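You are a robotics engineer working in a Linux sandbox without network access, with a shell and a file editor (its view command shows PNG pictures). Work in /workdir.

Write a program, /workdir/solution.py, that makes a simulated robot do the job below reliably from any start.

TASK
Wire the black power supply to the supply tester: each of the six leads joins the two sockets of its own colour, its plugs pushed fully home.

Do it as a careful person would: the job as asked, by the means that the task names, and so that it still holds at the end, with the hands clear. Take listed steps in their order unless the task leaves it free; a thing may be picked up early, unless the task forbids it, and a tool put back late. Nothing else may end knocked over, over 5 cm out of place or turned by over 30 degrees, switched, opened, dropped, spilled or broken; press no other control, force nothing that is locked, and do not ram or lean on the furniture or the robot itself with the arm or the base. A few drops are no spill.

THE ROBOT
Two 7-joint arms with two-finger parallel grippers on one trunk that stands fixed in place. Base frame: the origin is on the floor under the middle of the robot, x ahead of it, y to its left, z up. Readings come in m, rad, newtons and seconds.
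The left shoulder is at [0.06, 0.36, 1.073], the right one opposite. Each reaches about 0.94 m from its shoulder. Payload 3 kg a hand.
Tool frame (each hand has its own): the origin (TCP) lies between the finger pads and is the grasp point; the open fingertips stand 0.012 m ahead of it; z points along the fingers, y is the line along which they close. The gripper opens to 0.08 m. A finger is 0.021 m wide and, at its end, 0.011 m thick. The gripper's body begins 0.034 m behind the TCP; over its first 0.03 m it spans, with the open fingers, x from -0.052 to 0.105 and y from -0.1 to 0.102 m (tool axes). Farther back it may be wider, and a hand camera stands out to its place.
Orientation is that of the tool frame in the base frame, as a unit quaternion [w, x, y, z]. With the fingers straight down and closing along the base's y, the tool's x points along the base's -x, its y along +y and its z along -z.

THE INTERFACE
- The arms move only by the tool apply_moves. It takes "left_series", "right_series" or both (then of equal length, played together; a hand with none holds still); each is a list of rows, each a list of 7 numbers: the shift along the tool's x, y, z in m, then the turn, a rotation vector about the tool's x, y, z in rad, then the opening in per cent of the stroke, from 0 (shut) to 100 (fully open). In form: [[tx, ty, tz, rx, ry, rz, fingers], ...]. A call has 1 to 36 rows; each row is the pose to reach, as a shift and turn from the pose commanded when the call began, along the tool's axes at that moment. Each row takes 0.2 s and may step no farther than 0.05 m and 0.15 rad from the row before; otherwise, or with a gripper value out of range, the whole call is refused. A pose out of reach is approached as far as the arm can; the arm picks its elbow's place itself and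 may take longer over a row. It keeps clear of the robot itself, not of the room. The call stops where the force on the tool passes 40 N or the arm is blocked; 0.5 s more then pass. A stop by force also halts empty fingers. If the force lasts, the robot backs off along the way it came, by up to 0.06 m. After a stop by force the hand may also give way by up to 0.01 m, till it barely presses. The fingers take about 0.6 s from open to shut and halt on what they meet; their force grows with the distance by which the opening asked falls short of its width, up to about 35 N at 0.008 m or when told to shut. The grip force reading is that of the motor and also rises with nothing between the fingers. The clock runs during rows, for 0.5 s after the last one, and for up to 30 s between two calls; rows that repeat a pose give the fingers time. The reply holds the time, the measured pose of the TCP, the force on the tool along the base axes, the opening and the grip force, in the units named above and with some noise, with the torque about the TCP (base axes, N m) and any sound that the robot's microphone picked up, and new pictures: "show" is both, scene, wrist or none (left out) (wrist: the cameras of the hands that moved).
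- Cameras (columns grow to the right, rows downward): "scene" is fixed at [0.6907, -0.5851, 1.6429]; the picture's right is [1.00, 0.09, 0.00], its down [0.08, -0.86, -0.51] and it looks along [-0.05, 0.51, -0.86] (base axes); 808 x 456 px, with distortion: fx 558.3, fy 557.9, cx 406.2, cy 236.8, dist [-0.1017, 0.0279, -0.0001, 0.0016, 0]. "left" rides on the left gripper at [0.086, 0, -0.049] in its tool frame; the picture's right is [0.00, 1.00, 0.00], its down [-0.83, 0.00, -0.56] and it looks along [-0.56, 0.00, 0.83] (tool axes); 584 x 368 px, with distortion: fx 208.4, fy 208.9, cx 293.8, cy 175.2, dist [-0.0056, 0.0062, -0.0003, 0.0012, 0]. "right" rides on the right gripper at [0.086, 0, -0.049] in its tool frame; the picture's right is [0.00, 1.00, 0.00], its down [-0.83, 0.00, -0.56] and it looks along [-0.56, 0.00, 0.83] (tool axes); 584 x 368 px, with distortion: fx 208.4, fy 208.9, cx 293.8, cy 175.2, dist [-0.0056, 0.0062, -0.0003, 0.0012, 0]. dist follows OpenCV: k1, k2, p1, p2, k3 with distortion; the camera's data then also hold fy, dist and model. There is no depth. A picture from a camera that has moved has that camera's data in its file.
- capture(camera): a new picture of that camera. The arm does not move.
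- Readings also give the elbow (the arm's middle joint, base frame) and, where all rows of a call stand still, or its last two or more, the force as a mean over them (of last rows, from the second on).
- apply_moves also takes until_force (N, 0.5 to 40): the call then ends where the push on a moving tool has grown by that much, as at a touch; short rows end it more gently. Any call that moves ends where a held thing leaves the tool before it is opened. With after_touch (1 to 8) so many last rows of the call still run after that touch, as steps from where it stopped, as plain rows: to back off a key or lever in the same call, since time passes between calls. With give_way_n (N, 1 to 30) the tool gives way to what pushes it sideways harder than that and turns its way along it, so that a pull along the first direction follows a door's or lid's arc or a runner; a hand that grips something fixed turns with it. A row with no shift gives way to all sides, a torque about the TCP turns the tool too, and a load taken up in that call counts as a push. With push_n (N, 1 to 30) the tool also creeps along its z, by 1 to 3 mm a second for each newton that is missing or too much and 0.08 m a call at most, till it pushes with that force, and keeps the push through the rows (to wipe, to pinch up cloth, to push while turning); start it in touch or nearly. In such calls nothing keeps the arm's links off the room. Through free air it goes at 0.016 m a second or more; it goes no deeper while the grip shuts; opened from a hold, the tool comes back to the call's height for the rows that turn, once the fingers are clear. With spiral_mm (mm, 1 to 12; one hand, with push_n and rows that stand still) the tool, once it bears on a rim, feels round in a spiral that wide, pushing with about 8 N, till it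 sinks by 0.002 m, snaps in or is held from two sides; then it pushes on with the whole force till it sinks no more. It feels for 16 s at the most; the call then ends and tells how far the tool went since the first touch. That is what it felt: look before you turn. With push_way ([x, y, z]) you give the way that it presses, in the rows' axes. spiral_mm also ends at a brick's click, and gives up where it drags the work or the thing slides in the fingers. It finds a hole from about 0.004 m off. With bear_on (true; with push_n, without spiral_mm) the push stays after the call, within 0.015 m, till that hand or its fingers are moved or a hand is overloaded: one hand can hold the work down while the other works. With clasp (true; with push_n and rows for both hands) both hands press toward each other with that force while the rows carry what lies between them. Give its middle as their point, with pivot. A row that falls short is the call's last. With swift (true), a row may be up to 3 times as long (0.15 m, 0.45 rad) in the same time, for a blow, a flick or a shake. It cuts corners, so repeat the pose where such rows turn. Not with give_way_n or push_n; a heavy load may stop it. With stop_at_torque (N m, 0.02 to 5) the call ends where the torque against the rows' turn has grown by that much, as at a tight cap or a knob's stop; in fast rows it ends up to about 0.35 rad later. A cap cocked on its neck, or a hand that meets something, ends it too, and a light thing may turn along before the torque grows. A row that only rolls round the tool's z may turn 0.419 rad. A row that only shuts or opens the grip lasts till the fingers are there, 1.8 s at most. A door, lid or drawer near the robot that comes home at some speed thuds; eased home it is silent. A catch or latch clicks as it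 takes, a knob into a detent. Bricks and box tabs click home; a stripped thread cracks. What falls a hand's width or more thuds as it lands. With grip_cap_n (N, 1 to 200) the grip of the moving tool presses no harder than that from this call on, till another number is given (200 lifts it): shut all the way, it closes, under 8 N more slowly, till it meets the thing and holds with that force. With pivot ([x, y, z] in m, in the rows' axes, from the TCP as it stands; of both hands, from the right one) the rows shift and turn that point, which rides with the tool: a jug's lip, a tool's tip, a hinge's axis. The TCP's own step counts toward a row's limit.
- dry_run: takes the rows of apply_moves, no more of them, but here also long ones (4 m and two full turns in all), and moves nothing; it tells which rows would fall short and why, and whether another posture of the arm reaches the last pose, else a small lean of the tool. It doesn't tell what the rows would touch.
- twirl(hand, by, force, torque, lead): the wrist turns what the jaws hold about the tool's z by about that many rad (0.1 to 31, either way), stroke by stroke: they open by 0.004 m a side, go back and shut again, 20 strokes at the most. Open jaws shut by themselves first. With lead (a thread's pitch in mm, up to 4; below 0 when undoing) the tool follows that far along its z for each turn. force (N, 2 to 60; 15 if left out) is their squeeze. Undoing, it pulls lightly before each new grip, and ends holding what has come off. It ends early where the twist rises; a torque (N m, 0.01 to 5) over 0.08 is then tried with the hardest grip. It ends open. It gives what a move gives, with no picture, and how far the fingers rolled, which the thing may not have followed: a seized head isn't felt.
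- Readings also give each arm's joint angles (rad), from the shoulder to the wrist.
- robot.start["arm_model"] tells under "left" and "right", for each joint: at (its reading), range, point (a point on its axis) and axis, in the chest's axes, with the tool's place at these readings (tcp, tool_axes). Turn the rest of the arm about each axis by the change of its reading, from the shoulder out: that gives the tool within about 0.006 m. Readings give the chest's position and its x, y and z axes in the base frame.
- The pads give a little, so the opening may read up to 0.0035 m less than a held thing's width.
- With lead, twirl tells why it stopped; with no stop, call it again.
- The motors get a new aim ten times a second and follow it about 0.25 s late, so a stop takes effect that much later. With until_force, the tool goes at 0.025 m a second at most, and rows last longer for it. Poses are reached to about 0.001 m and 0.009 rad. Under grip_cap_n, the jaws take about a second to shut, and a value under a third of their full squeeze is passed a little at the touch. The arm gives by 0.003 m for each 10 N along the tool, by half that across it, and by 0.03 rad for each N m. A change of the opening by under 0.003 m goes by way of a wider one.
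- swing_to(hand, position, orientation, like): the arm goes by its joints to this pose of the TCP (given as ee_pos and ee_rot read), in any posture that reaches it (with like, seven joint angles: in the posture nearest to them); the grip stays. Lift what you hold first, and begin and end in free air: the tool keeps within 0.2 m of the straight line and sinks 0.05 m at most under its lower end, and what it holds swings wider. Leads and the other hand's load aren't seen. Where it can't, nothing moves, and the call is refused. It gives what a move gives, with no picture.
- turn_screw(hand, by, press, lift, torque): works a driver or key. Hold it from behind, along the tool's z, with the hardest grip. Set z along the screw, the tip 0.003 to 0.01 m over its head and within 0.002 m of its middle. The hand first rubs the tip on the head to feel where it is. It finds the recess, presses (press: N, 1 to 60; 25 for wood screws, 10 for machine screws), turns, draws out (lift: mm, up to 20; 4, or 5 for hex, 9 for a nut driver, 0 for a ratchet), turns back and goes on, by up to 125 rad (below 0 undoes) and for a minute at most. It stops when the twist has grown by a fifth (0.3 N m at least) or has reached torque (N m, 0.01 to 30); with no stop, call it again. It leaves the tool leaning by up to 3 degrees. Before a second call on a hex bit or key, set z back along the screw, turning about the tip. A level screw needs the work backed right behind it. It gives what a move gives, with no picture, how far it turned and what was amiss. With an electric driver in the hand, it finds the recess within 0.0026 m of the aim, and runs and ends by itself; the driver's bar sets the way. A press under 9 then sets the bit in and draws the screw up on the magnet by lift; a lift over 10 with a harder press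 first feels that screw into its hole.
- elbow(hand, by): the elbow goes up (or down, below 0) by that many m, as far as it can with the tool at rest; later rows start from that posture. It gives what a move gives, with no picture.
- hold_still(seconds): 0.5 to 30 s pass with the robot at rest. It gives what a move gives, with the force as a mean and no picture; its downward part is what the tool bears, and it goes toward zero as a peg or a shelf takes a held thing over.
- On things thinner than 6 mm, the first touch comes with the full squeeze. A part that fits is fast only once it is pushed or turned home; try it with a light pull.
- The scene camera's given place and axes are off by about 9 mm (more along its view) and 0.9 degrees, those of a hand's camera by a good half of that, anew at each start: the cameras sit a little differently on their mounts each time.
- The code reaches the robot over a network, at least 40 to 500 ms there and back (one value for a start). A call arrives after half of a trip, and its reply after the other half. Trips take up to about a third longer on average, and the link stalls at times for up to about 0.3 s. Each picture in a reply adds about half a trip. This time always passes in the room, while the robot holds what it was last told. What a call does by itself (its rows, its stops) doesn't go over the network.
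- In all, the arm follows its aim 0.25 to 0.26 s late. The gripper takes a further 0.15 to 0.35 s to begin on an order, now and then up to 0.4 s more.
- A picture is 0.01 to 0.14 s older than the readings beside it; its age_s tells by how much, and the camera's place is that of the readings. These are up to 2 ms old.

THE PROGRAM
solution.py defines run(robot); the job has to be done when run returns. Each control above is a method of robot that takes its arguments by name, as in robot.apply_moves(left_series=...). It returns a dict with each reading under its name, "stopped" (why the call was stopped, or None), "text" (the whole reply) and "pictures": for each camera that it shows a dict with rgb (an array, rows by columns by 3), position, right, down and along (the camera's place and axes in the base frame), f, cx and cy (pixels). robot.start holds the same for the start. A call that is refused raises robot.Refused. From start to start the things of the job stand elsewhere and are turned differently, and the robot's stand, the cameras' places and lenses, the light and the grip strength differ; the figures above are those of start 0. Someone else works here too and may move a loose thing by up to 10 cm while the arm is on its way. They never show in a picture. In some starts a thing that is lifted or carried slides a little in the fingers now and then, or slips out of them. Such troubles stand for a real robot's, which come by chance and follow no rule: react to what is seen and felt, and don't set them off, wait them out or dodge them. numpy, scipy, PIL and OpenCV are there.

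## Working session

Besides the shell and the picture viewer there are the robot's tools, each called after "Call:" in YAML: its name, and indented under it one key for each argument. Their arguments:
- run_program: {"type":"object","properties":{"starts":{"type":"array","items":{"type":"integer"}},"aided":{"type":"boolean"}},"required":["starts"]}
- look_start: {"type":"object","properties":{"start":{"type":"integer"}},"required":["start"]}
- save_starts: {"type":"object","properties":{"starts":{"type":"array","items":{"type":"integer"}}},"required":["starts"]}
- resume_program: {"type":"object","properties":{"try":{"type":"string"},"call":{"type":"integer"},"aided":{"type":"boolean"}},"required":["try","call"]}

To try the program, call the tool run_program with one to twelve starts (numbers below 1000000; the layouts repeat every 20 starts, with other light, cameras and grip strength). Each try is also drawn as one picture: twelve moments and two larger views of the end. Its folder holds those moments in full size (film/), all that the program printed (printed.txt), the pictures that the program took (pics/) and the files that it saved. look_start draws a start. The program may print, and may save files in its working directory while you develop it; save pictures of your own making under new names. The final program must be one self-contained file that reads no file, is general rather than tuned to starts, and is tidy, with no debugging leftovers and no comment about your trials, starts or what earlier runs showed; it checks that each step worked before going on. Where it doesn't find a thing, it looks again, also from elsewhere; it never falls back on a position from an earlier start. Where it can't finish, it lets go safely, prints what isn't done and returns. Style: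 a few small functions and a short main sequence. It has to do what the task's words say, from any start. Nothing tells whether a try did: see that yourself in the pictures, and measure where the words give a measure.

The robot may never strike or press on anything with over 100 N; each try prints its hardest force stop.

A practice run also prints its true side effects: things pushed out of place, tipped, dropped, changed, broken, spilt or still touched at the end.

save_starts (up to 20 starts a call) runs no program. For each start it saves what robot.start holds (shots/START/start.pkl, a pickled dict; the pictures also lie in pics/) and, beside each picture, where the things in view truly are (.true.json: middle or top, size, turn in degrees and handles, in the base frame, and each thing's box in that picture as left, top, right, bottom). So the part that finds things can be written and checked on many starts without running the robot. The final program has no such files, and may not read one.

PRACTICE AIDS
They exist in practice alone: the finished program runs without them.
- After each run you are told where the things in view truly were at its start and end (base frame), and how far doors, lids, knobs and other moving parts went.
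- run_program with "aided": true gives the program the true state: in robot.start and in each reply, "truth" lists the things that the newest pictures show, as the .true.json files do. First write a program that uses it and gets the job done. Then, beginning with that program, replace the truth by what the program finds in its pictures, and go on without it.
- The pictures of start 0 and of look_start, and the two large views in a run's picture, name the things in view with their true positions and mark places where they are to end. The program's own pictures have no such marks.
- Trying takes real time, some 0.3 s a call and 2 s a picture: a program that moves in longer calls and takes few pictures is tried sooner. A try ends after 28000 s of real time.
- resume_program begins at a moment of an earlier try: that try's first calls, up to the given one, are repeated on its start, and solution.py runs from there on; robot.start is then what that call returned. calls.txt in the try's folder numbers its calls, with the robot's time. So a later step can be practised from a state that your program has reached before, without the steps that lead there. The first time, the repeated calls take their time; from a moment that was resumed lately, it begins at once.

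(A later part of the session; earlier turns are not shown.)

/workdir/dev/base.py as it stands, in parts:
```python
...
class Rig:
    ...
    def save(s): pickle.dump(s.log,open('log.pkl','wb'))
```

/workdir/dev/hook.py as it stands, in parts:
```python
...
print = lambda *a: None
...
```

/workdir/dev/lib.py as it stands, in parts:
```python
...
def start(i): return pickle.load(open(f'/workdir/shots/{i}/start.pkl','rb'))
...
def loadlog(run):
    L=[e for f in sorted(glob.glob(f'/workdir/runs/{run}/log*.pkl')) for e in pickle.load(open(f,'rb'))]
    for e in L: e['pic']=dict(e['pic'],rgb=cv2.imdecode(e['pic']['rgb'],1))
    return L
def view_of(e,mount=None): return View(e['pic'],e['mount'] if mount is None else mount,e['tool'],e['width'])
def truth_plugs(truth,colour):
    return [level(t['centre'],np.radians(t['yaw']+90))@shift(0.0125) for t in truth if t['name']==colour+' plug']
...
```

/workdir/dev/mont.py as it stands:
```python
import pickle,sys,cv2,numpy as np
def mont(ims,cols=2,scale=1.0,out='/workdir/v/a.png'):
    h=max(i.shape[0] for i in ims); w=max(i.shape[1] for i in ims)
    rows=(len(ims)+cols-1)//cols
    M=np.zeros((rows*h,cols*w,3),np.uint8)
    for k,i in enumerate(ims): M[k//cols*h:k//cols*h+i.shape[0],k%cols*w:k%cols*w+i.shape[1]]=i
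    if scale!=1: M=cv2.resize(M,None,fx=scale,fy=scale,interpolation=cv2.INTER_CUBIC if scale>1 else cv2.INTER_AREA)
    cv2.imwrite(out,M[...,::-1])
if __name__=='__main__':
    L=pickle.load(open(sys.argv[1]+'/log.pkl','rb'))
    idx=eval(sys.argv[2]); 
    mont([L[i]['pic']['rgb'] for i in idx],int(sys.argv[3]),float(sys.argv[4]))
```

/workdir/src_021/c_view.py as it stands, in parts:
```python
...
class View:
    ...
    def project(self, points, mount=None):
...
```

```bash
cd /workdir; cat src/e_plug.py src/c_view.py
```

```text
# ---------------------------------------------------------------- plugs

def plug_parts(colour):
    """Corners of a plug's body, nose, fan of wires and first stretch of cable."""
    half, nose, cable = WIDTH[colour] / 2, NOSE_HEIGHT[colour] / 2, (-0.0025, 0.0025)
    fan = grid((-BODY,), (0.003 - half, half - 0.003), (-nose / 2, nose / 2))
    return [grid((-BODY, 0), (-half, half), (-THICK / 2, THICK / 2)),
            grid((0, NOSE), (0.002 - half, half - 0.002), (-nose, nose)),
            np.r_[fan, grid((-BODY - FAN,), cable, cable)],
            grid((-BODY - FAN, -BODY - FAN - 0.014), cable, cable)]


def silhouette(view, colour, plug, parts=slice(None)):
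    return paint(np.zeros(view.labels.shape, np.uint8),
                 [view.project(carry(plug, part)) for part in plug_parts(colour)[parts]]) > 0


class Matcher:
    """Compares the bench round a spot with a plug lying there at any heading, on a 1 mm grid."""

    SIZE, SLACK = 144, 24
    HEADINGS = np.radians(np.arange(0, 360, 5))

    def __init__(self, view, colour, spot):
        self.colour, self.spot = COLOURS.index(colour), spot
        x, y = np.meshgrid(*[(np.arange(self.SIZE) - self.SIZE // 2) / 1000] * 2)
        self.pixels = view.project(spot + np.dstack([x, y, 0 * x]))
        eye, parts, templates = view.camera[:3, 3] - spot, plug_parts(colour), []
        blank = np.zeros(x.shape, np.uint8)
        for heading in self.HEADINGS:
            placed = level((0, 0, 0), heading) @ shift(BODY / 2)
            flat = [(eye[:2] + (p[:, :2] - eye[:2]) * eye[2] / (eye[2] - p[:, 2:])) * 1000 + self.SIZE // 2
                    for p in (carry(placed, part) for part in parts)]
            inside, nose, cable = (paint(blank.copy(), shapes) for shapes in (flat, flat[1:2], flat[3:]))
            surround = grown(inside, 3) & (inside == 0) & ~grown(cable, 4)
            inside += nose + cable
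            templates.append((0.6 * inside / inside.sum(), 0.4 * surround / surround.sum()))
        self.spectra = np.conj(fft.rfft2(np.float32(templates)))

    def best(self, labels):
        """The score (1 is a perfect match) and the pose of the best match."""
        patch = sample(labels, self.pixels, HIDDEN)
        own = np.float32(patch == self.colour)
        evidence = fft.rfft2(np.float32([own - (patch == BARE), (patch != HIDDEN) - 2 * own]))
        scores = fft.irfft2((self.spectra * evidence).sum(1))
        offsets = np.arange(-self.SLACK, self.SLACK + 1)
        scores = scores[:, offsets][:, :, offsets]
        k, row, column = np.unravel_index(np.argmax(scores), scores.shape)
        middle = self.spot + np.array([offsets[column], offsets[row], 0]) / 1000
        return scores.max(), level(middle, self.HEADINGS[k]) @ shift(BODY / 2)


def find_plugs(view, colour, height, ignore, count):
    """Up to count plugs of a colour that lie on the bench, as (score, pose), outside the ignored pixels."""
    labels = np.where(ignore, HIDDEN, view.labels).astype(np.int16)
    own = np.float32(labels == COLOURS.index(colour))
    size = view.scale((*view.camera[:2, 3], height)) * min(WIDTH[colour], 0.03)
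    blobs = cv2.GaussianBlur(own, (0, 0), 0.3 * size)
    blobs -= 0.7 * cv2.GaussianBlur(np.float32(view.mask(colour)), (0, 0), 1.2 * size)
    matchers, found = [], []
    while len(matchers) < count + 3 and blobs.max() > 0.22:
        at = cv2.minMaxLoc(blobs)[3]
        cv2.circle(blobs, at, int(size), 0, -1)
        matchers.append(Matcher(view, colour, view.ground([at], height + THICK / 2)[0]))
    while matchers and len(found) < count:
        score, plug = max((matcher.best(labels) for matcher in matchers), key=lambda match: match[0])
        if score < 0.5:
            break
        found.append((score, plug))
        labels[grown(silhouette(view, colour, plug), 1)] = HIDDEN
    return found


def plug_outline(view, colour, plug, others, reach):
    """The border of a plug's body and nose, where no other part of that colour adjoins it."""
    parts, points, outward = plug_parts(colour), [], []
    for k, corners in enumerate(parts[:2]):
        rest = others | silhouette(view, colour, plug, slice(1 - k, 2 - k)) | silhouette(view, colour, plug, slice(2, 4))
        hull = corners[cv2.convexHull(view.project(carry(plug, corners)).astype(np.float32), returnPoints=False)[:, 0]]
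        for a, b in zip(hull, np.roll(hull, 1, 0)):
            length = np.linalg.norm(b - a)
            edge = a + np.arange(0.0012, length - 0.001, 0.0012)[:, None] * (b - a) / length
            across = normals(view, carry(plug, edge), plug[:3, :3] @ (b - a) / length, carry(plug, corners.mean(0)))
            clear = sample(rest.astype(np.uint8), view.project(carry(plug, edge)) + 2 * across) == 0
            points.append(edge[clear])
            outward.append(across[clear])
    return Outline(view, colour, plug, np.concatenate(points), np.concatenate(outward), reach)


def fit_plug(view, colour, plug, spread, others=False, reaches=(5, 3, 2)):
    """A plug's pose refined on its border, and the share of the border that agrees."""
    step = np.zeros(6)
    for reach in reaches:
        outline = plug_outline(view, colour, nudged(plug, step), others, reach)
        if len(outline.points) < 12:
            return plug, 0.0
        step = fit(lambda s: outline.misfit(nudged(plug, s)), np.array(spread))
    return nudged(plug, step), (np.abs(outline.misfit(nudged(plug, step))) < 1).sum() / max(outline.seen, 25)


# ---------------------------------------------------------------- pictures

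def sample(image, pixels, outside=0):
    maps = np.asarray(pixels, np.float32).reshape(-1, np.shape(pixels)[-2], 2)
    mode = cv2.INTER_LINEAR if image.dtype == np.float32 else cv2.INTER_NEAREST
    values = cv2.remap(image, maps, None, mode, borderValue=outside)
    return values.reshape(np.shape(pixels)[:-1] + image.shape[2:])


def paint(image, outlines, value=1):
    """Fill the convex hull of each set of pixel positions."""
    for points in outlines:
        hull = cv2.convexHull(np.round(np.clip(points, -3000, 3000) * 16).astype(np.int32))
        cv2.fillConvexPoly(image, hull, value, shift=4)
    return image


def grown(mask, radius):
    size = 2 * int(round(radius)) + 1
    return cv2.dilate(mask.astype(np.uint8), cv2.getStructuringElement(cv2.MORPH_ELLIPSE, (size, size))) > 0


def finger_parts(width):
    """Convex pieces of the two fingers, in the tool frame."""
    parts = []
    for side in (1, -1):
        tip = grid((-FINGER_HALF, FINGER_HALF), side * (width / 2 + np.array([0, FINGER_THICK])), (-0.011, FINGER_TIP))
        knee = grid((-FINGER_HALF, FINGER_HALF), side * (width / 2 + np.array([0.003, FINGER_THICK + KNEE])), (-0.045, -0.024))
        parts += [tip, np.r_[tip[tip[:, 2] < 0], knee]]
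    return parts


class View:
    """A picture with its camera, and a label for each pixel: a lead's colour, BARE or HIDDEN."""

    def __init__(self, picture, mount=np.zeros(6), tool=None, width=0.08):
        self.picture, self.mount, self.tool, self.width = picture, mount, tool, float(width)
        axes = Rotation.from_matrix(np.column_stack([picture[k] for k in ("right", "down", "along")]))
        self.nominal = pose(picture["position"], axes.as_rotvec())
        self.matrix = np.array([[picture["f"], 0, picture["cx"]], [0, picture["fy"], picture["cy"]], [0, 0, 1]])
        self.classify()

    @property
    def camera(self):
        return nudged(self.nominal, self.mount)

    def project(self, points, mount=None):
        camera = self.camera if mount is None else nudged(self.nominal, mount)
        local = (np.asarray(points, float) - camera[:3, 3]) @ camera[:3, :3]
        x, y = (np.clip(local[..., k] / np.maximum(local[..., 2], 1e-4), -2.5, 2.5) for k in (0, 1))
        k1, k2, p1, p2, k3 = self.picture["dist"]
        r = x * x + y * y
        scale = 1 + r * (k1 + r * (k2 + r * k3))
        bent = np.stack([x * scale + 2 * p1 * x * y + p2 * (r + 2 * x * x),
                         y * scale + 2 * p2 * x * y + p1 * (r + 2 * y * y)], -1)
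        return bent * self.matrix.diagonal()[:2] + self.matrix[:2, 2]

    def ground(self, pixels, height):
        """Where the rays through the pixels meet a level plane."""
        flat = cv2.undistortPoints(np.asarray(pixels, float).reshape(-1, 1, 2), self.matrix,
                                   np.array(self.picture["dist"], float)).reshape(-1, 2)
        camera = self.camera
        rays = np.c_[flat, np.ones(len(flat))] @ camera[:3, :3].T
        return camera[:3, 3] + rays * (height - camera[2, 3]) / np.minimum(rays[:, 2:], -1e-3)

    def rectified(self, image, corner, cell, shape):
        """An image's values on a grid of cells in the x-y plane of a pose: rows along x, columns along y."""
        plane = between(self.camera, corner)[:3, (1, 0, 3)] * (cell, cell, 1)
        maps = cv2.initUndistortRectifyMap(self.matrix, np.array(self.picture["dist"], float),
                                           np.linalg.inv(plane), np.eye(3), shape[::-1], cv2.CV_32FC1)
        return cv2.remap(image, *maps, cv2.INTER_NEAREST, borderValue=HIDDEN)

    def scale(self, point):
        """Pixels per metre at a point."""
        return self.matrix[0, 0] / max(0.02, between(self.camera, pose(point))[2, 3])

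    def gripper_mask(self):
        mask = np.zeros(self.picture["rgb"].shape[:2], np.uint8)
        if self.tool is not None:
            parts = finger_parts(self.width) + finger_parts(self.width + 0.006)
            paint(mask, [self.project(carry(self.tool, part)) for part in parts])
            mask[int(self.project(carry(self.tool, (0.018, 0, -0.036)))[1]) - 3:] = 1
        return mask > 0

    def classify(self):
        """Balance the colours on the grey-green mat, then label the pixels by hue."""
        rgb = cv2.GaussianBlur(self.picture["rgb"].astype(np.float32), (0, 0), 0.6) + 1
        hidden = self.gripper_mask()
        hue, saturation, value = cv2.split(cv2.cvtColor(rgb, cv2.COLOR_RGB2HSV))
        redness = rgb[..., 0] / rgb[..., 1]
        dull = (saturation < 0.3) & (value > 50) & ~hidden & (rgb[..., 2] < 1.08 * rgb[..., 1])
        floor = np.percentile(redness[dull], 8) if dull.any() else 1
        mat = dull & (redness < floor + 0.05)
        self.rgb = rgb / (np.median(rgb[mat], 0) / MAT_TINT if mat.any() else 128).astype(np.float32)
        hue, saturation, value = cv2.split(cv2.cvtColor(self.rgb, cv2.COLOR_RGB2HSV))
        neutral = (self.rgb[..., 0] > 0.915 * self.rgb[..., 1]) & (saturation < 0.25) & (value > 0.6)
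        self.labels = np.full(hue.shape, BARE, np.int16)
        self.labels[grown(~grown(~neutral, 1), 1)] = COLOURS.index("white")
        for colour, middle in HUES.items():
            near = np.abs((hue - middle + 180) % 360 - 180) < (16 if colour in ("red", "yellow") else 26)
            self.labels[near & (saturation > 0.38) & (value > 0.25)] = COLOURS.index(colour)
        self.labels[hidden] = HIDDEN
        self.mat = (np.abs(hue - 160) < 45) & (saturation > 0.1) & (saturation < 0.3) & (value > 0.5) & ~hidden

    def over_mat(self, margin):
        """The pixels within the mat's outline, widened by about margin (m)."""
        solid = np.argwhere(~grown(~self.mat, 4))[:, ::-1]
        outline = paint(np.zeros(self.mat.shape, np.uint8), [solid] if len(solid) else [])
        return grown(outline, 2 + 800 * margin)

    def mask(self, colour):
        return self.labels == COLOURS.index(colour)

    def edges(self, colour, points, outward, reach):
        """Where a colour ends along each outward direction (px from the point), and if it does."""
        steps = np.arange(-reach - 2, reach + 2.25, 0.5)
        pixels = points[:, None] + steps[:, None] * outward[:, None]
        labels = sample(self.labels, pixels, HIDDEN)
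        inside = (labels == COLOURS.index(colour)).astype(float)
        count = len(steps) - 8
        drop = sum(inside[:, k:k + count] - inside[:, 8 - k:8 - k + count] for k in range(4)) / 4
        best = np.argmax(drop - 0.25 * np.abs(steps[4:-4]) / reach, 1)
        window = best[:, None] + np.arange(9)
        rgb = np.take_along_axis(sample(self.rgb, pixels), window[..., None], 1)
        contrast = rgb[:, :2].mean(1) - rgb[:, -2:].mean(1)
        fall = np.maximum(-np.diff(np.einsum("nkc,nc->nk", rgb, contrast), axis=1), 1e-9) ** 2
        offset = (fall * (steps[window[:, 1:]] - 0.25)).sum(1) / fall.sum(1)
        seen = (np.take_along_axis(labels, window, 1) != HIDDEN).all(1)
        return offset, seen & (drop[np.arange(len(best)), best] > 0.7), seen


class Outline:
    """Model points on a colour's border, matched to the edges that a picture shows there."""

    def __init__(self, view, colour, placed, points, outward, reach):
        self.view, pixels = view, view.project(carry(placed, points))
        offset, found, seen = view.edges(colour, pixels, outward, reach)
        self.points, self.outward, self.seen = points[found], outward[found], seen.sum()
        self.targets = (pixels + offset[:, None] * outward)[found]

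    def misfit(self, placed, mount=None):
        return ((self.targets - self.view.project(carry(placed, self.points), mount)) * self.outward).sum(1)


def fit(residuals, spread, firm=lambda step: ()):
    """Parameters, expected within spread of zero, that minimise the residuals (px) robustly, the firm ones plainly."""
    def cost(x):
        r = residuals(x * spread)
        return np.r_[np.sign(r) * np.sqrt(np.log1p((r / 0.5) ** 2)), x, firm(x * spread)]
    return least_squares(cost, np.zeros(len(spread)), method="lm", diff_step=1e-4, max_nfev=30 * len(spread)).x * spread


def normals(view, points, along, middle):
    """Unit directions in the picture across edges through the points, away from middle."""
    pixels = view.project(points)
    tangent = view.project(points + 0.001 * along) - pixels
    across = tangent[:, ::-1] * (1, -1) / (np.linalg.norm(tangent, axis=1, keepdims=True) + 1e-9)
    return across * np.sign(((pixels - view.project(middle)) * across).sum(1, keepdims=True))
```

```bash
cd /workdir; sed -n 98,112p runs/022_start18/calls.txt | cut -c1-400; grep -n "travel" runs/022_start18/notes.txt | sed -n 1,12p | cut -c1-160; ls runs/022_start18; python - <<'E'
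import pickle
s=pickle.load(open('/workdir/shots/18/start.pkl','rb'))
print(s['arm_model']['right']['range'], s['arm_model']['left']['range'])
E
```

```text
98 254.4 s apply_moves
99 256.3 s apply_moves
100 257.4 s apply_moves
101 259.3 s apply_moves
102 260.3 s apply_moves
103 273.1 s apply_moves
104 274.3 s apply_moves
105 275.6 s apply_moves
106 277.4 s apply_moves
107 280.0 s apply_moves
108 281.0 s apply_moves
109 293.8 s apply_moves
110 295.1 s apply_moves
111 300.5 s apply_moves
112 305.0 s apply_moves
1:[5 12 v2] travel left True 0.0012 [ 0.9  0.5  0.2  2.1 -1.2  1.  -0.8]
2:[7 16 v3] travel left False 0.001 [ 1.   1.   0.1  1.  -0.7  1.7 -0.7]
3:[9 19 v4] travel left False 0.0012 [ 1.   0.8  0.1  1.6 -1.   1.4 -0.7]
4:[11 22 v5] travel left False 0.0024 [ 0.9  0.5  0.2  1.8 -0.8  1.3 -0.7]
5:[13 25 v6] travel left False 0.0019 [ 0.8  0.5  0.3  1.8 -0.6  1.2 -1. ]
7:[15 44 v7] travel left False 0.001 [ 0.6  0.2  0.3  2.2 -0.4  0.9 -1.1]
12:[30 71 v12] travel right True 0.0018 [ 0.2  0.3 -0.   2.4  1.5  0.7  0.8]
13:[32 75 v13] travel right False 0.0027 [0.2 0.3 0.  2.5 2.4 0.6 0.3]
14:[34 78 v14] travel right False 0.0025 [ 0.3 -0.   0.1  2.7  2.1  0.3  0.7]
15:[36 81 v15] travel right False 0.0015 [ 0.2 -0.1  0.1  2.6  0.7  0.3  2. ]
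17:[40 102 v16] travel right True 0.0002 [ 1.   0.3 -0.9  2.2  0.7  0.6  2. ]
39:[51 136 v21] travel right False 0.001 [ 0.9  0.5 -0.7  2.1  1.6  0.5  1.4]
calls.txt
film
film.png
log00.pkl
log01.pkl
notes.txt
pics
printed.txt
scenes.pkl
solution.py
[[-2.86234, 2.86234], [-1.72788, 1.72788], [-2.86234, 2.86234], [0.10472, 3.03687], [-2.86234, 2.86234], [-0.57596, 3.12414], [-3.64774, 2.07694]] [[-2.86234, 2.86234], [-1.72788, 1.72788], [-2.86234, 2.86234], [0.10472, 3.03687], [-2.86234, 2.86234], [-0.57596, 3.12414], [-3.64774, 2.07694]]
```

```bash
cd /workdir; sed -n '/\[[0-9]* 499 /,$p' runs/022_start16/notes.txt | grep -E "PICK|HAUL|SETBACK|pinch|width|\] plug|grips|SCENE" | cut -c1-190 | head -60
```

```text
[210 499 v51] SETBACK the left arm was stopped: stopped in row 4 (left hand): the force on the tool changed by as much as was asked; the commanded pose now lies on the row's line, as far alo
[222 515 v56] SCENE 7 7178
[222 515 v56] plug purple 0.739 0.8351 [-0.1675  0.1785  0.0074  0.0362 -0.0356 -0.    ] err [-23.2  -0.7  -3.7] -178 tilt 90
[222 515 v56]   grips 30 [0.021 0.028] 0.032 0.032 False 0.1004
[222 515 v56]   grips 35 [0.025 0.028] 0.032 0.032 False 0.1077
[222 515 v56]   grips 40 [0.029 0.028] 0.032 0.032 False 0.1157
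[223 526 v56] PICK purple tester 0.3568 [-0.168  0.178 -0.001] 35 0.0 via [-0.1   -0.113]
[224 527 v57] plug purple 0.8066 0.5644 [-0.1664  0.178   0.008   0.0156  0.0525 -0.0192] err [-24.4  -0.3  -3.2] -179 tilt 90
[230 539 v57] pinch 0.033 True [ 0.0002 -0.001  -0.0002] 0.7566 [ 0.1 -0.2 -0.5]
[231 540 v57]   width 0.0261 0.023 -0.0247
[235 546 v57] SETBACK the fingers closed to 0.0261 m on the purple plug 
[247 560 v62] SCENE 8 7990
[247 560 v62] plug purple 0.7214 0.73 [-0.1688  0.1871  0.0074  0.0693 -0.0971  0.0902] err [-22.   -0.8  -5.8] 175 tilt 101
[247 560 v62]   grips 30 [0.0217 0.0203] 0.032 0.032 False 0.1004
[247 560 v62]   grips 35 [0.0215 0.0203] 0.032 0.032 False 0.1078
[247 560 v62]   grips 40 [0.0293 0.0203] 0.032 0.032 False 0.1154
[248 572 v62] PICK purple tester 0.6568 [-0.169  0.187  0.087] 40 0.0 via [-0.1   -0.113]
[249 572 v63] plug purple 0.7497 0.7292 [-0.1659  0.1841  0.0079  0.1408 -0.0077  0.0902] err [-24.3   2.6  -5.3] 175 tilt 101
[253 582 v63] pinch 0.031 True [-0.0004  0.0002  0.0001] 0.7561 [ 0.2 -0.3  0.3]
[254 583 v63]   width 0.0257 0.023 0.0224
[258 588 v63] SETBACK the fingers closed to 0.0257 m on the purple plug 
[270 603 v68] SCENE 9 8313
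[270 603 v68] plug purple 0.7466 0.7959 [-0.1679  0.1833  0.0075 -0.0136 -0.0817  0.1243] err [-20.8   1.   -5.7] 177 tilt 103
[270 603 v68]   grips 30 [0.0099 0.0247] 0.032 0.032 False 0.0987
[270 603 v68]   grips 35 [0.0138 0.0247] 0.032 0.032 False 0.106
[270 603 v68]   grips 40 [0.0138 0.0247] 0.032 0.032 False 0.1138
[271 614 v68] HAUL purple 7 0.689 [-0.211  0.18   0.012] to [-0.279  0.104 -0.252] lift 0.012
[278 626 v69] pinch 0.0257 True [-0.0005 -0.0009 -0.    ] 0.7568 [ 0.3  0.7 -0.7]
[279 628 v69]   width 0.0037
[297 654 v74] SCENE 10 7994
[297 654 v74] plug purple 0.7059 0.75 [-0.2363  0.1327  0.0072  0.0504 -0.016   0.491 ] err [-21.2  -0.6  -6. ] 178 tilt 91
[297 654 v74]   grips 30 [0.0335 0.0183] 0.032 0.032 False 0.1644
[297 654 v74]   grips 35 [0.0335 0.021 ] 0.032 0.032 False 0.1709
[297 654 v74]   grips 40 [0.0336 0.021 ] 0.032 0.032 False 0.1773
[298 660 v74] PICK purple tester 0.2488 [-0.236  0.133  0.49 ] 30 0.0 via [-0.1   -0.112]
[299 660 v75] plug purple 0.7839 0.6832 [-0.2332  0.1321  0.0076  0.0077  0.0199  0.5717] err [-23.6   1.4  -5.6] -177 tilt 91
[304 670 v75] pinch 0.031 True [ 0.0002  0.0003 -0.0003] 0.7567 [-0.2  0.6  0.3]
[305 672 v75]   width 0.0252 0.023 -0.15
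[309 677 v75] SETBACK the fingers closed to 0.0252 m on the purple plug 
[321 694 v80] SCENE 11 7627
[321 694 v80] plug purple 0.7153 0.7188 [-0.2277  0.1362  0.0077 -0.0626 -0.0197  0.5741] err [-19.    0.7  -4.5] -178 tilt 92
[321 694 v80]   grips 30 [0.0285 0.0199] 0.029 0.029 False 0.1565
[321 694 v80]   grips 35 [0.0285 0.0199] 0.029 0.029 False 0.1627
[321 694 v80]   grips 40 [0.0291 0.0199] 0.029 0.029 False 0.1692
[322 706 v80] PICK purple tester 0.3489 [-0.228  0.136  0.574] 35 0.0 via [-0.1   -0.113]
[323 707 v81] plug purple 0.7566 0.6238 [-0.2234  0.1384  0.0077  0.012   0.0125  0.5616] err [-23.8   1.1  -4.4] -179 tilt 92
[327 716 v81] pinch 0.031 True [-0.0009  0.0004  0.0009] 0.7552 [-1.  -0.5 -0.6]
[328 718 v81]   width 0.026 0.023 -0.0678
[332 723 v81] SETBACK the fingers closed to 0.0260 m on the purple plug 
[344 738 v86] SCENE 12 8169
[344 738 v86] plug purple 0.7364 0.91 [-0.2016  0.1437  0.0074  0.0258  0.0107  0.0857] err [-22.2  -1.5  -8.8] -176 tilt 58
[344 738 v86]   grips 30 [0.0121 0.0047] 0.0028 0.0028 False 0.1321
[344 738 v86]   grips 35 [0.0124 0.0047] 0.0026 0.0026 False 0.1395
[344 738 v86]   grips 40 [0.0083 0.0047] 0.0003 0.0003 False 0.1474
[345 753 v86] HAUL purple 25 0.8597 [-0.16   0.091  1.781] to [-0.165  0.087  1.299] lift 0.0456
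[352 763 v87] pinch 0.0224 True [-0.0004  0.0001  0.0006] 0.8016 [-0.1 -0.5  0.3]
[353 764 v87]   width 0.0
[357 770 v87] SETBACK the fingers missed the purple cable 
[369 787 v92] SCENE 13 8194
[369 787 v92] plug purple 0.7528 0.9694 [-0.1619  0.1612  0.0077 -0.0606  0.0238 -0.2267] err [-21.5  -1.8 -12.4] -174 tilt 60
```

```bash
cd /workdir; cat src/f_bench.py
```

```text
# ---------------------------------------------------------------- the bench

def box_mask(view, boxes):
    corners = grid((-0.5, 0.5), (-0.5, 0.5), (0, 1))
    shapes = [view.project(carry(foot, corners * size)) for foot, size in boxes]
    return grown(paint(np.zeros(view.labels.shape, np.uint8), shapes), 2)


class Bench:
    """What is known of the devices, the mat, the scrap tray and the plugs that are home."""

    SKIN = np.concatenate([grid(*(np.linspace(*ends, count) for ends, count in zip(box, counts)))
                           for box, counts in zip(HAND, ((5, 21, 2), (4, 4, 2), (3, 4, 2)))] + [WRIST])

    def __init__(self, tester):
        self.panels, self.filled, self.tray, self.mat = dict(tester=tester), set(), [], False

    @property
    def frame(self):
        return self.panels["tester"]

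    @property
    def height(self):
        return self.frame[2, 3]

    def local(self, matrix):
        return between(self.frame, matrix)

    def flat(self, points):
        """Places on the bench as complex numbers: x + iy in the tester's frame."""
        return seen_from(self.frame, points)[..., :2] @ (1, 1j)

    def socket(self, device, colour):
        return self.panels[device] @ socket_on(device, colour)

    def missing(self, colour):
        return [device for device in DEVICES if (device, colour) not in self.filled]

    def seated(self, colour):
        return [self.socket(device, colour) for device in DEVICES if (device, colour) in self.filled]

    def cases(self):
        """The devices and the tray, each as the pose of its foot and its size."""
        sizes = [DEVICES[name]["size"] for name in self.panels]
        return [(panel @ shift(size[0] / 2), size) for panel, size in zip(self.panels.values(), sizes)] + self.tray

    def boxes(self):
        """The cases and the seated plugs."""
        boxes = self.cases()
        for device, colour in self.filled:
            y, z = DEVICES[device]["sockets"][colour]
            boxes.append((self.panels[device] @ shift(-BODY / 2, y), (BODY, WIDTH[colour], z + THICK / 2)))
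        return boxes

    def clearance(self, tool, opening):
        """How far the hand is from the wall, what stands behind and beyond the tray, and the boxes, but for a plug it grasps."""
        points = carry(tool, np.concatenate([self.SKIN] + finger_parts(opening)))
        x, y, z = seen_from(self.frame, points).T
        gaps = [(np.abs(seen_from(foot, points)) - np.multiply(size, (0.5, 0.5, 1))).max(1).min()
                for foot, size in self.boxes() if distance(foot @ shift(z=size[2]), tool) > 0.011]
        right = self.local(self.tray[0][0])[1, 3] - 0.085 if self.tray else -0.39
        return min(*gaps, (np.where(y < -0.26, 0.04, WALL) - x).min(), y.min() - right)

    def may_stand(self, device, panel):
        """Whether a push could have taken a device to a place."""
        others = [other for name, other in self.panels.items() if name != device]
        near = distance(panel, self.panels[device]) < 0.12 and abs(heading_of(between(self.panels[device], panel))) < 0.6
        return near and all(distance(panel, other) > 0.2 for other in others)

    def track(self, view, device):
        """Follow a device that may have been pushed; tells whether the picture shows its panel."""
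        panel, count = fit_panel(view, device, self.panels[device], self.filled)
        if count < 30:
            guess, score = search_panel(view, device, self.height)
            if score > 0.45 and self.may_stand(device, guess):
                panel, count = max((panel, count), fit_panel(view, device, guess, self.filled), key=lambda match: match[1])
        note("track", device, count, vector_of(between(self.panels[device], panel))[[0, 1, 5]])
        if count >= 16:
            self.panels[device] = panel
        return count >= 16

    def find_tray(self, view):
        """The tray is the one red thing that is far broader than a plug."""
        radius = 0.022 * view.scale(self.frame[:3, 3])
        broad = grown(~grown(~grown(view.mask("red"), 3), radius + 3), radius) & view.over_mat(0.05)
        spots = carry(self.frame, grid(np.linspace(-0.3, 0.1, 100), np.linspace(-0.5, 0.5, 250), (0,)))
        hits = [sample(broad.astype(np.uint8), view.project(spots + (0, 0, z))) > 0 for z in (0.005, TRAY_HEIGHT)]
        blobs = ndimage.label(np.all(hits, 0).reshape(100, 250))[0].ravel()
        spots = spots[blobs == 1 + np.argmax(np.bincount(blobs, minlength=2)[1:])]
        if len(spots) > 250:
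            middle, size, turn = cv2.minAreaRect(np.float32(spots[:, :2]))
            if max(size) < 0.22 and (not self.tray or np.prod(size) > 0.8 * np.prod(self.tray[0][1][:2])):
                self.tray = [(level((*middle, self.height), np.radians(turn)), (*np.add(size, 0.008), TRAY_HEIGHT))]

    def evidence(self, view):
        """A picture's labels, HIDDEN wherever they tell nothing of the leads."""
        faces = [(panel, np.multiply(DEVICES[name]["size"], (0, 0.98, 0.8))) for name, panel in self.panels.items()]
        vague = (view.labels == BARE) & (grown(view.labels >= 0, 1) | box_mask(view, self.cases()))
        vague |= view.mask("white") & ~view.over_mat(0) & ~box_mask(view, faces)
        vague |= view.mask("red") & grown(box_mask(view, self.tray), 4)
        return np.where(vague, HIDDEN, view.labels).astype(np.int16)

    def loose_plugs(self, view, colour):
        """The plugs of a colour that a picture shows lying on the bench, each with how clearly (up to 2)."""
        ignore = box_mask(view, self.cases()) | ~view.over_mat(0.0 if colour == "white" else 0.03)
        for socket in self.seated(colour):
            ignore |= grown(silhouette(view, colour, socket, slice(0, 3)), 2)
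        found, plugs = find_plugs(view, colour, self.height, ignore, len(self.missing(colour))), []
        for k, (score, plug) in enumerate(found):
            twin = silhouette(view, colour, found[1 - k][1]) if len(found) > 1 else False
            plug, share = fit_plug(view, colour, plug, (0.003, 0.003, 0.0005, 0.03, 0.05, 0.1), twin)
            note("plug", colour, score, share, vector_of(self.local(plug)), truth_error(colour, plug))
            if score + share > 1.05:
                plugs.append((level((*plug[:2, 3], self.height + THICK / 2), heading_of(plug)), score + share))
        return plugs

    def check_seated(self, views, device):
        """Strike off every plug of a device whose place before its socket most pictures show to be bare."""
        for colour in (colour for colour in COLOURS if (device, colour) in self.filled):
            top = grid(np.linspace(0.003 - BODY, -0.008, 5), np.linspace(-0.3, 0.3, 5) * WIDTH[colour], (THICK / 2,))
            top = carry(self.socket(device, colour), top)
            labels = np.array([sample(view.labels, view.project(top), HIDDEN) for view in views])
            if (labels == BARE).sum() > max(len(top), (labels == COLOURS.index(colour)).sum()):
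                print(f"The {colour} plug has come out of the {device}.")
                note("GONE", device, colour)
                self.filled.remove((device, colour))


# ---------------------------------------------------------------- the leads in space

def pressed(tool, points, box):
    """How far a box of the hand, coming straight down to the tool's pose, would push each point down."""
    depths = (np.transpose(box)[:, None] - seen_from(tool, points)) / (1e-9 - tool[2, :3])
    enter, leave = depths.min(0).max(1), depths.max(0).min(1)
    return np.where(leave > enter, leave, 0.0)


def backwards(trail, count):
    """A trail from its far end, cut to a number of points or filled up to it with its last one."""
    return trail[np.minimum(np.arange(count), len(trail) - 1)[::-1]]


class Scene:
    """The leads as coloured points, carved out of several pictures, and the extent of the mat."""

    CELL, SHAPE, CORNER = 0.002, (250, 420), (-0.36, -0.42)

    def __init__(self, bench, views):
        self.bench, self.views, self.corner = bench, views, bench.frame @ shift(*self.CORNER)
        bench.mat |= ~grown((self.layer([np.int16(view.mat) for view in views], 0) > 0).sum(0) < 3, 4)
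        mat = np.maximum.accumulate(grown(paint(np.zeros(self.SHAPE, np.uint8), [np.argwhere(bench.mat)[:, ::-1]]), 4))
        self.shore = self.gaps(~mat) - self.gaps(mat)
        self.left_edge = np.flatnonzero(mat.any(0)).max() + 8
        images = [bench.evidence(view) for view in views]
        self.floor = self.layer(images, THICK / 2)[..., :self.left_edge]
        self.hull, colours = self.carve(images)
        best = self.likeliest(self.hull, colours, images)
        self.points, self.colours = self.hull[best], colours[best]
        self.places, self.heights = bench.flat(self.points), self.points[:, 2] - bench.height
        self.give = self.pliancy()

    def carve(self, images):
        """All points outside the devices that enough pictures show in one colour, and those colours."""
        found = []
        for z in np.arange(0, 0.12, self.CELL):
            votes = self.layer(images, z)[..., :self.left_edge]
            cells = np.argwhere((votes >= 0).sum(0) >= 3)
            votes = votes[:, cells[:, 0], cells[:, 1]]
            counts = (votes == np.arange(len(COLOURS))[:, None, None]).sum(1)
            keep = counts.max(0) >= 3 + (votes == BARE).sum(0)
            found.append(np.c_[cells * self.CELL, np.full(len(cells), z), counts.argmax(0)][keep])
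        found = np.concatenate(found)
        points = carry(self.corner, found[:, :3])
        solid = np.any([(np.abs(seen_from(foot, points)) < np.multiply(size, (0.5, 0.5, 1)) + (0.008, 0.006, 0)).all(1)
                        for foot, size in self.bench.cases()[:len(DEVICES)]], 0)
        return points[~solid], found[~solid, 3].astype(int)

    def likeliest(self, points, colours, images):
        """Which points are, in two pictures at least, the best explanation of their pixel."""
        spots, score = [view.project(points) for view in self.views], 0
        for view, image, pixels in zip(self.views, images, spots):
            unknown = 0.5 * (~grown(image == BARE, 1) | (view.labels == HIDDEN))
            cores = np.float32([np.where(image == k, 1.0, unknown) for k in range(len(COLOURS))])
            cores = ndimage.gaussian_filter(cores, (0, 1.2, 1.2))
            score += ndimage.map_coordinates(cores, (colours, *pixels.T[::-1]), order=1, cval=0.5) / len(images)
        score -= 5 * np.abs(points[:, 2] - self.bench.height - 0.008)
        wins = 0
        for image, pixels in zip(images, spots):
            at = tuple(np.clip(np.rint(pixels).astype(int), 0, np.array(image.shape[::-1]) - 1).T[::-1])
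            own, best = image[at] == colours, np.zeros(image.shape, np.float32)
            np.maximum.at(best, at, score * own)
            wins += own & (score > cv2.dilate(best, np.ones((2, 2)))[at] - 0.01)
        return wins >= 2

    def layer(self, images, z):
        return np.array([view.rectified(image, self.corner @ shift(z=z), self.CELL, self.SHAPE)
                         for view, image in zip(self.views, images)])

    def cells(self, places):
        """The rows and columns of the cells at places."""
        cells = (places - complex(*self.CORNER)) / self.CELL + 0.5 + 0.5j
        return tuple(np.clip(part.astype(int), 0, size - 1) for part, size in zip((cells.real, cells.imag), self.SHAPE))

    def inland(self, places):
        """How far places are within the mat's edge."""
        return self.shore[self.cells(places)] + np.minimum(0, places.real - self.CORNER[0])

    def relief(self, chosen, sunk=0.0):
        """A map of how high the chosen points stand over the bench; below 0 where there are none."""
        heights = np.full(self.SHAPE, -1, np.float32)
        np.maximum.at(heights, self.cells(self.places[chosen]), (self.heights - sunk)[chosen])
        return cv2.dilate(heights, np.ones((3, 3)))

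    def gaps(self, taken):
        """A map of how far it is to the nearest cell that is taken."""
        return np.minimum(1.0, cv2.distanceTransform(np.uint8(~taken), cv2.DIST_L2, 3) * self.CELL)

    def own(self, colour):
        return self.colours == COLOURS.index(colour)

    def whereabouts(self, colour):
        """Roughly how far left of the tester's middle a lead lies, even if only one picture shows it."""
        rows, columns = np.nonzero((self.floor == COLOURS.index(colour)).any(0))
        columns = columns[rows * self.CELL + self.CORNER[0] < -0.02]
        return np.median(columns) * self.CELL + self.CORNER[1] if len(columns) > 50 else 0.0

    def skew(self, device, colour):
        """How far to the left of its socket's axis the neck of a seated plug is; 0 if it is not seen."""
        points = seen_from(self.bench.socket(device, colour), self.points[self.own(colour)])
        neck = (np.abs(points + (BODY + FAN + 0.003, 0, 0)) < (0.005, 0.016, 0.008)).all(1)
        return points[neck, 1].mean() if neck.sum() > 8 else 0.0

    def plugs(self, colour):
        """The plugs of a colour that lie flat on the bench."""
        points, plugs = self.points[self.own(colour)], []
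        body = grid(np.linspace(0.002 - BODY, -0.002, 6), np.linspace(-0.4, 0.4, 5) * WIDTH[colour], (-0.004, 0, 0.004))
        for view in sorted(self.views, key=lambda view: distance(view.camera, pose(points.mean(0)))):
            for plug, clarity in self.bench.loose_plugs(view, colour):
                solid = (cKDTree(self.hull).query(carry(plug, body))[0] < 0.002).mean()
                note("  solid", solid)
                fresh = all(distance(plug, other) > 0.012 for other in plugs)
                if solid > 0.75 and fresh and (clarity > 1.55 or len(self.trace(colour, plug)) > 9):
                    plugs.append(plug)
            if len(plugs) >= len(self.bench.missing(colour)):
                break
        return plugs[:len(self.bench.missing(colour))]

    def trace(self, colour, start):
        """Points STEP apart along a lead, from the nose of a plug for as far as it can be followed."""
        points = self.points[self.own(colour)]
        trail = list(carry(start, grid(NOSE - np.arange(0, PLUG, STEP), (0,), (0,))))
        tree, spot, way = cKDTree(points), trail[-1], -start[:3, 0]
        bends = grid(*[np.linspace(-0.8, 0.8, 9)] * 3)
        while len(trail) * STEP < LEAD:
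            ways = way + bends - np.outer(bends @ way, way)
            ways /= np.linalg.norm(ways, axis=1, keepdims=True)
            gaps = tree.query(spot + np.arange(0.006, 0.03, 0.005)[:, None, None] * ways, distance_upper_bound=0.01)[0]
            evidence = np.exp(-(gaps / 0.003) ** 2).mean(0) - 0.5 * (1 - ways @ way)
            if evidence.max() < 0.15:
                break
            way = ways[np.argmax(evidence)]
            spot = spot + STEP * way
            offsets = points[tree.query_ball_point(spot, 0.006)] - spot
            if len(offsets):
                spot = spot + (offsets - np.outer(offsets @ way, way)).mean(0)
            trail.append(spot)
        return np.array(trail)

    def loose_ends(self, colour):
        """Each loose end of a lead as its plug, if that is seen lying flat, and the trail from its nose."""
        bench, own = self.bench, self.own(colour)
        if own.sum() < 100:
            raise Setback(f"the {colour} lead is nowhere to be seen")
        plugs = self.plugs(colour)
        ends = [(plug, self.trace(colour, plug)) for plug in plugs]
        if len(plugs) == len(bench.missing(colour)):
            return ends
        for start in plugs + bench.seated(colour):
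            return ends + [(None, backwards(self.trace(colour, start), int(LEAD / STEP) + 1))]
        bend = self.points[own][np.argsort(self.places[own].real)[:60]].mean(0)
        starts = [level(bend, heading_of(self.corner) + turn) @ shift(PLUG - NOSE) for turn in (-1.9, 1.9)]
        return [(None, backwards(self.trace(colour, start)[int(PLUG / STEP):], int(LEAD / STEP / 2) + 1)) for start in starts]

    def drape(self, colour, places):
        """The points of a lead that are nearest to a row of places; on the bench where none is seen."""
        own = self.own(colour)
        for _ in range(2):
            near = np.abs(places[:, None] - self.places[own]) < 0.0055
            way = np.exp(1j * np.angle(np.gradient(places)))
            places = places + 1j * way * ((near * (self.places[own] - places[:, None])).sum(1) / way).imag / np.maximum(1, near.sum(1))
        heights = [np.median(self.heights[own][row]) if row.any() else CABLE[colour] / 2 for row in near]
        return carry(self.bench.frame, np.c_[places.real, places.imag, heights])

    def covers(self, colour, trail):
        """For each other lead, whether it passes over each point of a trail: higher up, or hiding it in the pictures."""
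        cells, heights = self.cells(self.bench.flat(trail)), trail[:, 2] - self.bench.height
        ways = np.gradient(trail, axis=0)[:, None, None]
        spots = trail[:, None, None] + np.linspace(-0.4, 0.4, 4)[:, None, None] * ways + np.cross(ways, grid((0,), (0,), (-0.18, 0, 0.18)))
        labels = np.array([sample(view.labels, view.project(spots), HIDDEN) for view in self.views])
        instead = np.where((labels == COLOURS.index(colour)).any(-1), BARE, labels[..., 1])
        return {other: (self.relief(self.own(other))[cells] > heights + 0.005) | ((instead == k).sum(0).max(1) >= 2)
                for k, other in enumerate(COLOURS) if other != colour}

    def pliancy(self):
        """How far each point may be pressed down: plugs not at all, cables the less the nearer to a seated plug."""
        give = np.full(len(self.points), 0.025)
        for colour, own in zip(COLOURS, map(self.own, COLOURS)):
            for socket in self.bench.seated(colour):
                lever = np.linalg.norm(self.points[own] - socket[:3, 3], axis=1)
                give[own] = np.minimum(give[own], np.clip(0.25 * lever - 0.005, 0.003, 0.025) * (0.4 if colour == "white" else 1))
            give[own] *= ~grown(~grown(self.relief(own) < 0.007, 3), 4)[self.cells(self.places[own])]
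        return give

    def leeway(self, tool, chosen, firm=False, knee=KNEE):
        """How far to either side of the tool's middle the fingers come down clear of the chosen points, or of those that cannot give way."""
        near = chosen & (np.abs(self.points[:, :2] - tool[:2, 3]).max(1) < 0.08)
        depths = pressed(tool, self.points[near], ((-0.012, 0.012), (-0.06, 0.06), (-0.034, FINGER_TIP + 0.006)))
        _, y, z = seen_from(tool, self.points[near]).T
        gaps = np.abs(y) - np.maximum(0, knee * ramp(z, -0.024, -0.011) - self.give[near])
        met = depths > 1.2 * firm * self.give[near]
        return np.array([np.sort(np.r_[gaps[met & side], [0.06] * 4])[3] for side in (y > 0, y < 0)])

    def crushes(self, tool, wanted):
        """Whether the palm would press a cable further down than it can give."""
        near = (np.abs(self.points[:, :2] - tool[:2, 3]).max(1) < 0.12) & ~wanted & (self.heights > 0.008) & (self.places.real < -0.03)
        give = np.maximum(0.003, np.minimum(self.give[near], self.heights[near] - 0.014))
        return (np.max([pressed(tool, self.points[near], box) for box in HAND], 0) > give).sum() > 6
```

```bash
cd /workdir/dev; cat > t60.py <<'E'
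from lib import *
L=loadlog('022_start16')
ims=[]
for k in (52,53,54,55,56,57,75,81,86):
    v=view_of(L[k]); T=truth_plugs(L[k]['truth'],'purple')
    p=min(T,key=lambda p:p[2,3]); c=v.project(p[:3,3]).astype(int)
    im=cv2.copyMakeBorder(L[k]['pic']['rgb'],80,80,80,80,0)[c[1]:c[1]+160,c[0]:c[0]+160]
    ims.append(cv2.resize(im,(400,400),interpolation=cv2.INTER_CUBIC))
    print(k,[(t['centre'],t['yaw'],t['tilt'],t.get('size')) for t in L[k]['truth'] if t['name']=='purple plug'])
from PIL import Image
Image.fromarray(np.vstack([np.hstack(ims[i:i+3]) for i in (0,3,6)])).save('/workdir/v/a.png')
E
python t60.py
```

```text
52 [([0.512, 0.392, 0.806], 4.0, 91, [0.023, 0.015, 0.043]), ([0.539, 0.213, 0.752], -179.0, 90, [0.023, 0.015, 0.043])]
53 [([0.512, 0.392, 0.806], 4.0, 91, [0.023, 0.015, 0.043]), ([0.539, 0.213, 0.752], -179.0, 90, [0.023, 0.015, 0.043])]
54 [([0.512, 0.392, 0.806], 4.0, 91, [0.023, 0.015, 0.043]), ([0.539, 0.213, 0.752], -179.0, 90, [0.023, 0.015, 0.043])]
55 [([0.512, 0.392, 0.806], 4.0, 91, [0.023, 0.015, 0.043]), ([0.539, 0.213, 0.752], -179.0, 90, [0.023, 0.015, 0.043])]
56 [([0.512, 0.392, 0.806], 4.0, 91, [0.023, 0.015, 0.043]), ([0.539, 0.213, 0.752], -179.0, 90, [0.023, 0.015, 0.043])]
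57 [([0.512, 0.392, 0.806], 4.0, 91, [0.023, 0.015, 0.043]), ([0.539, 0.213, 0.752], -179.0, 90, [0.023, 0.015, 0.043])]
75 [([0.513, 0.392, 0.806], 5.0, 91, [0.023, 0.015, 0.043]), ([0.592, 0.15, 0.754], -147.0, 91, [0.023, 0.015, 0.043])]
81 [([0.513, 0.392, 0.806], 5.0, 91, [0.023, 0.015, 0.043]), ([0.586, 0.16, 0.753], -146.0, 92, [0.023, 0.015, 0.043])]
86 [([0.513, 0.392, 0.806], 5.0, 91, [0.023, 0.015, 0.043]), ([0.576, 0.182, 0.757], -176.0, 58, [0.023, 0.015, 0.043])]
```

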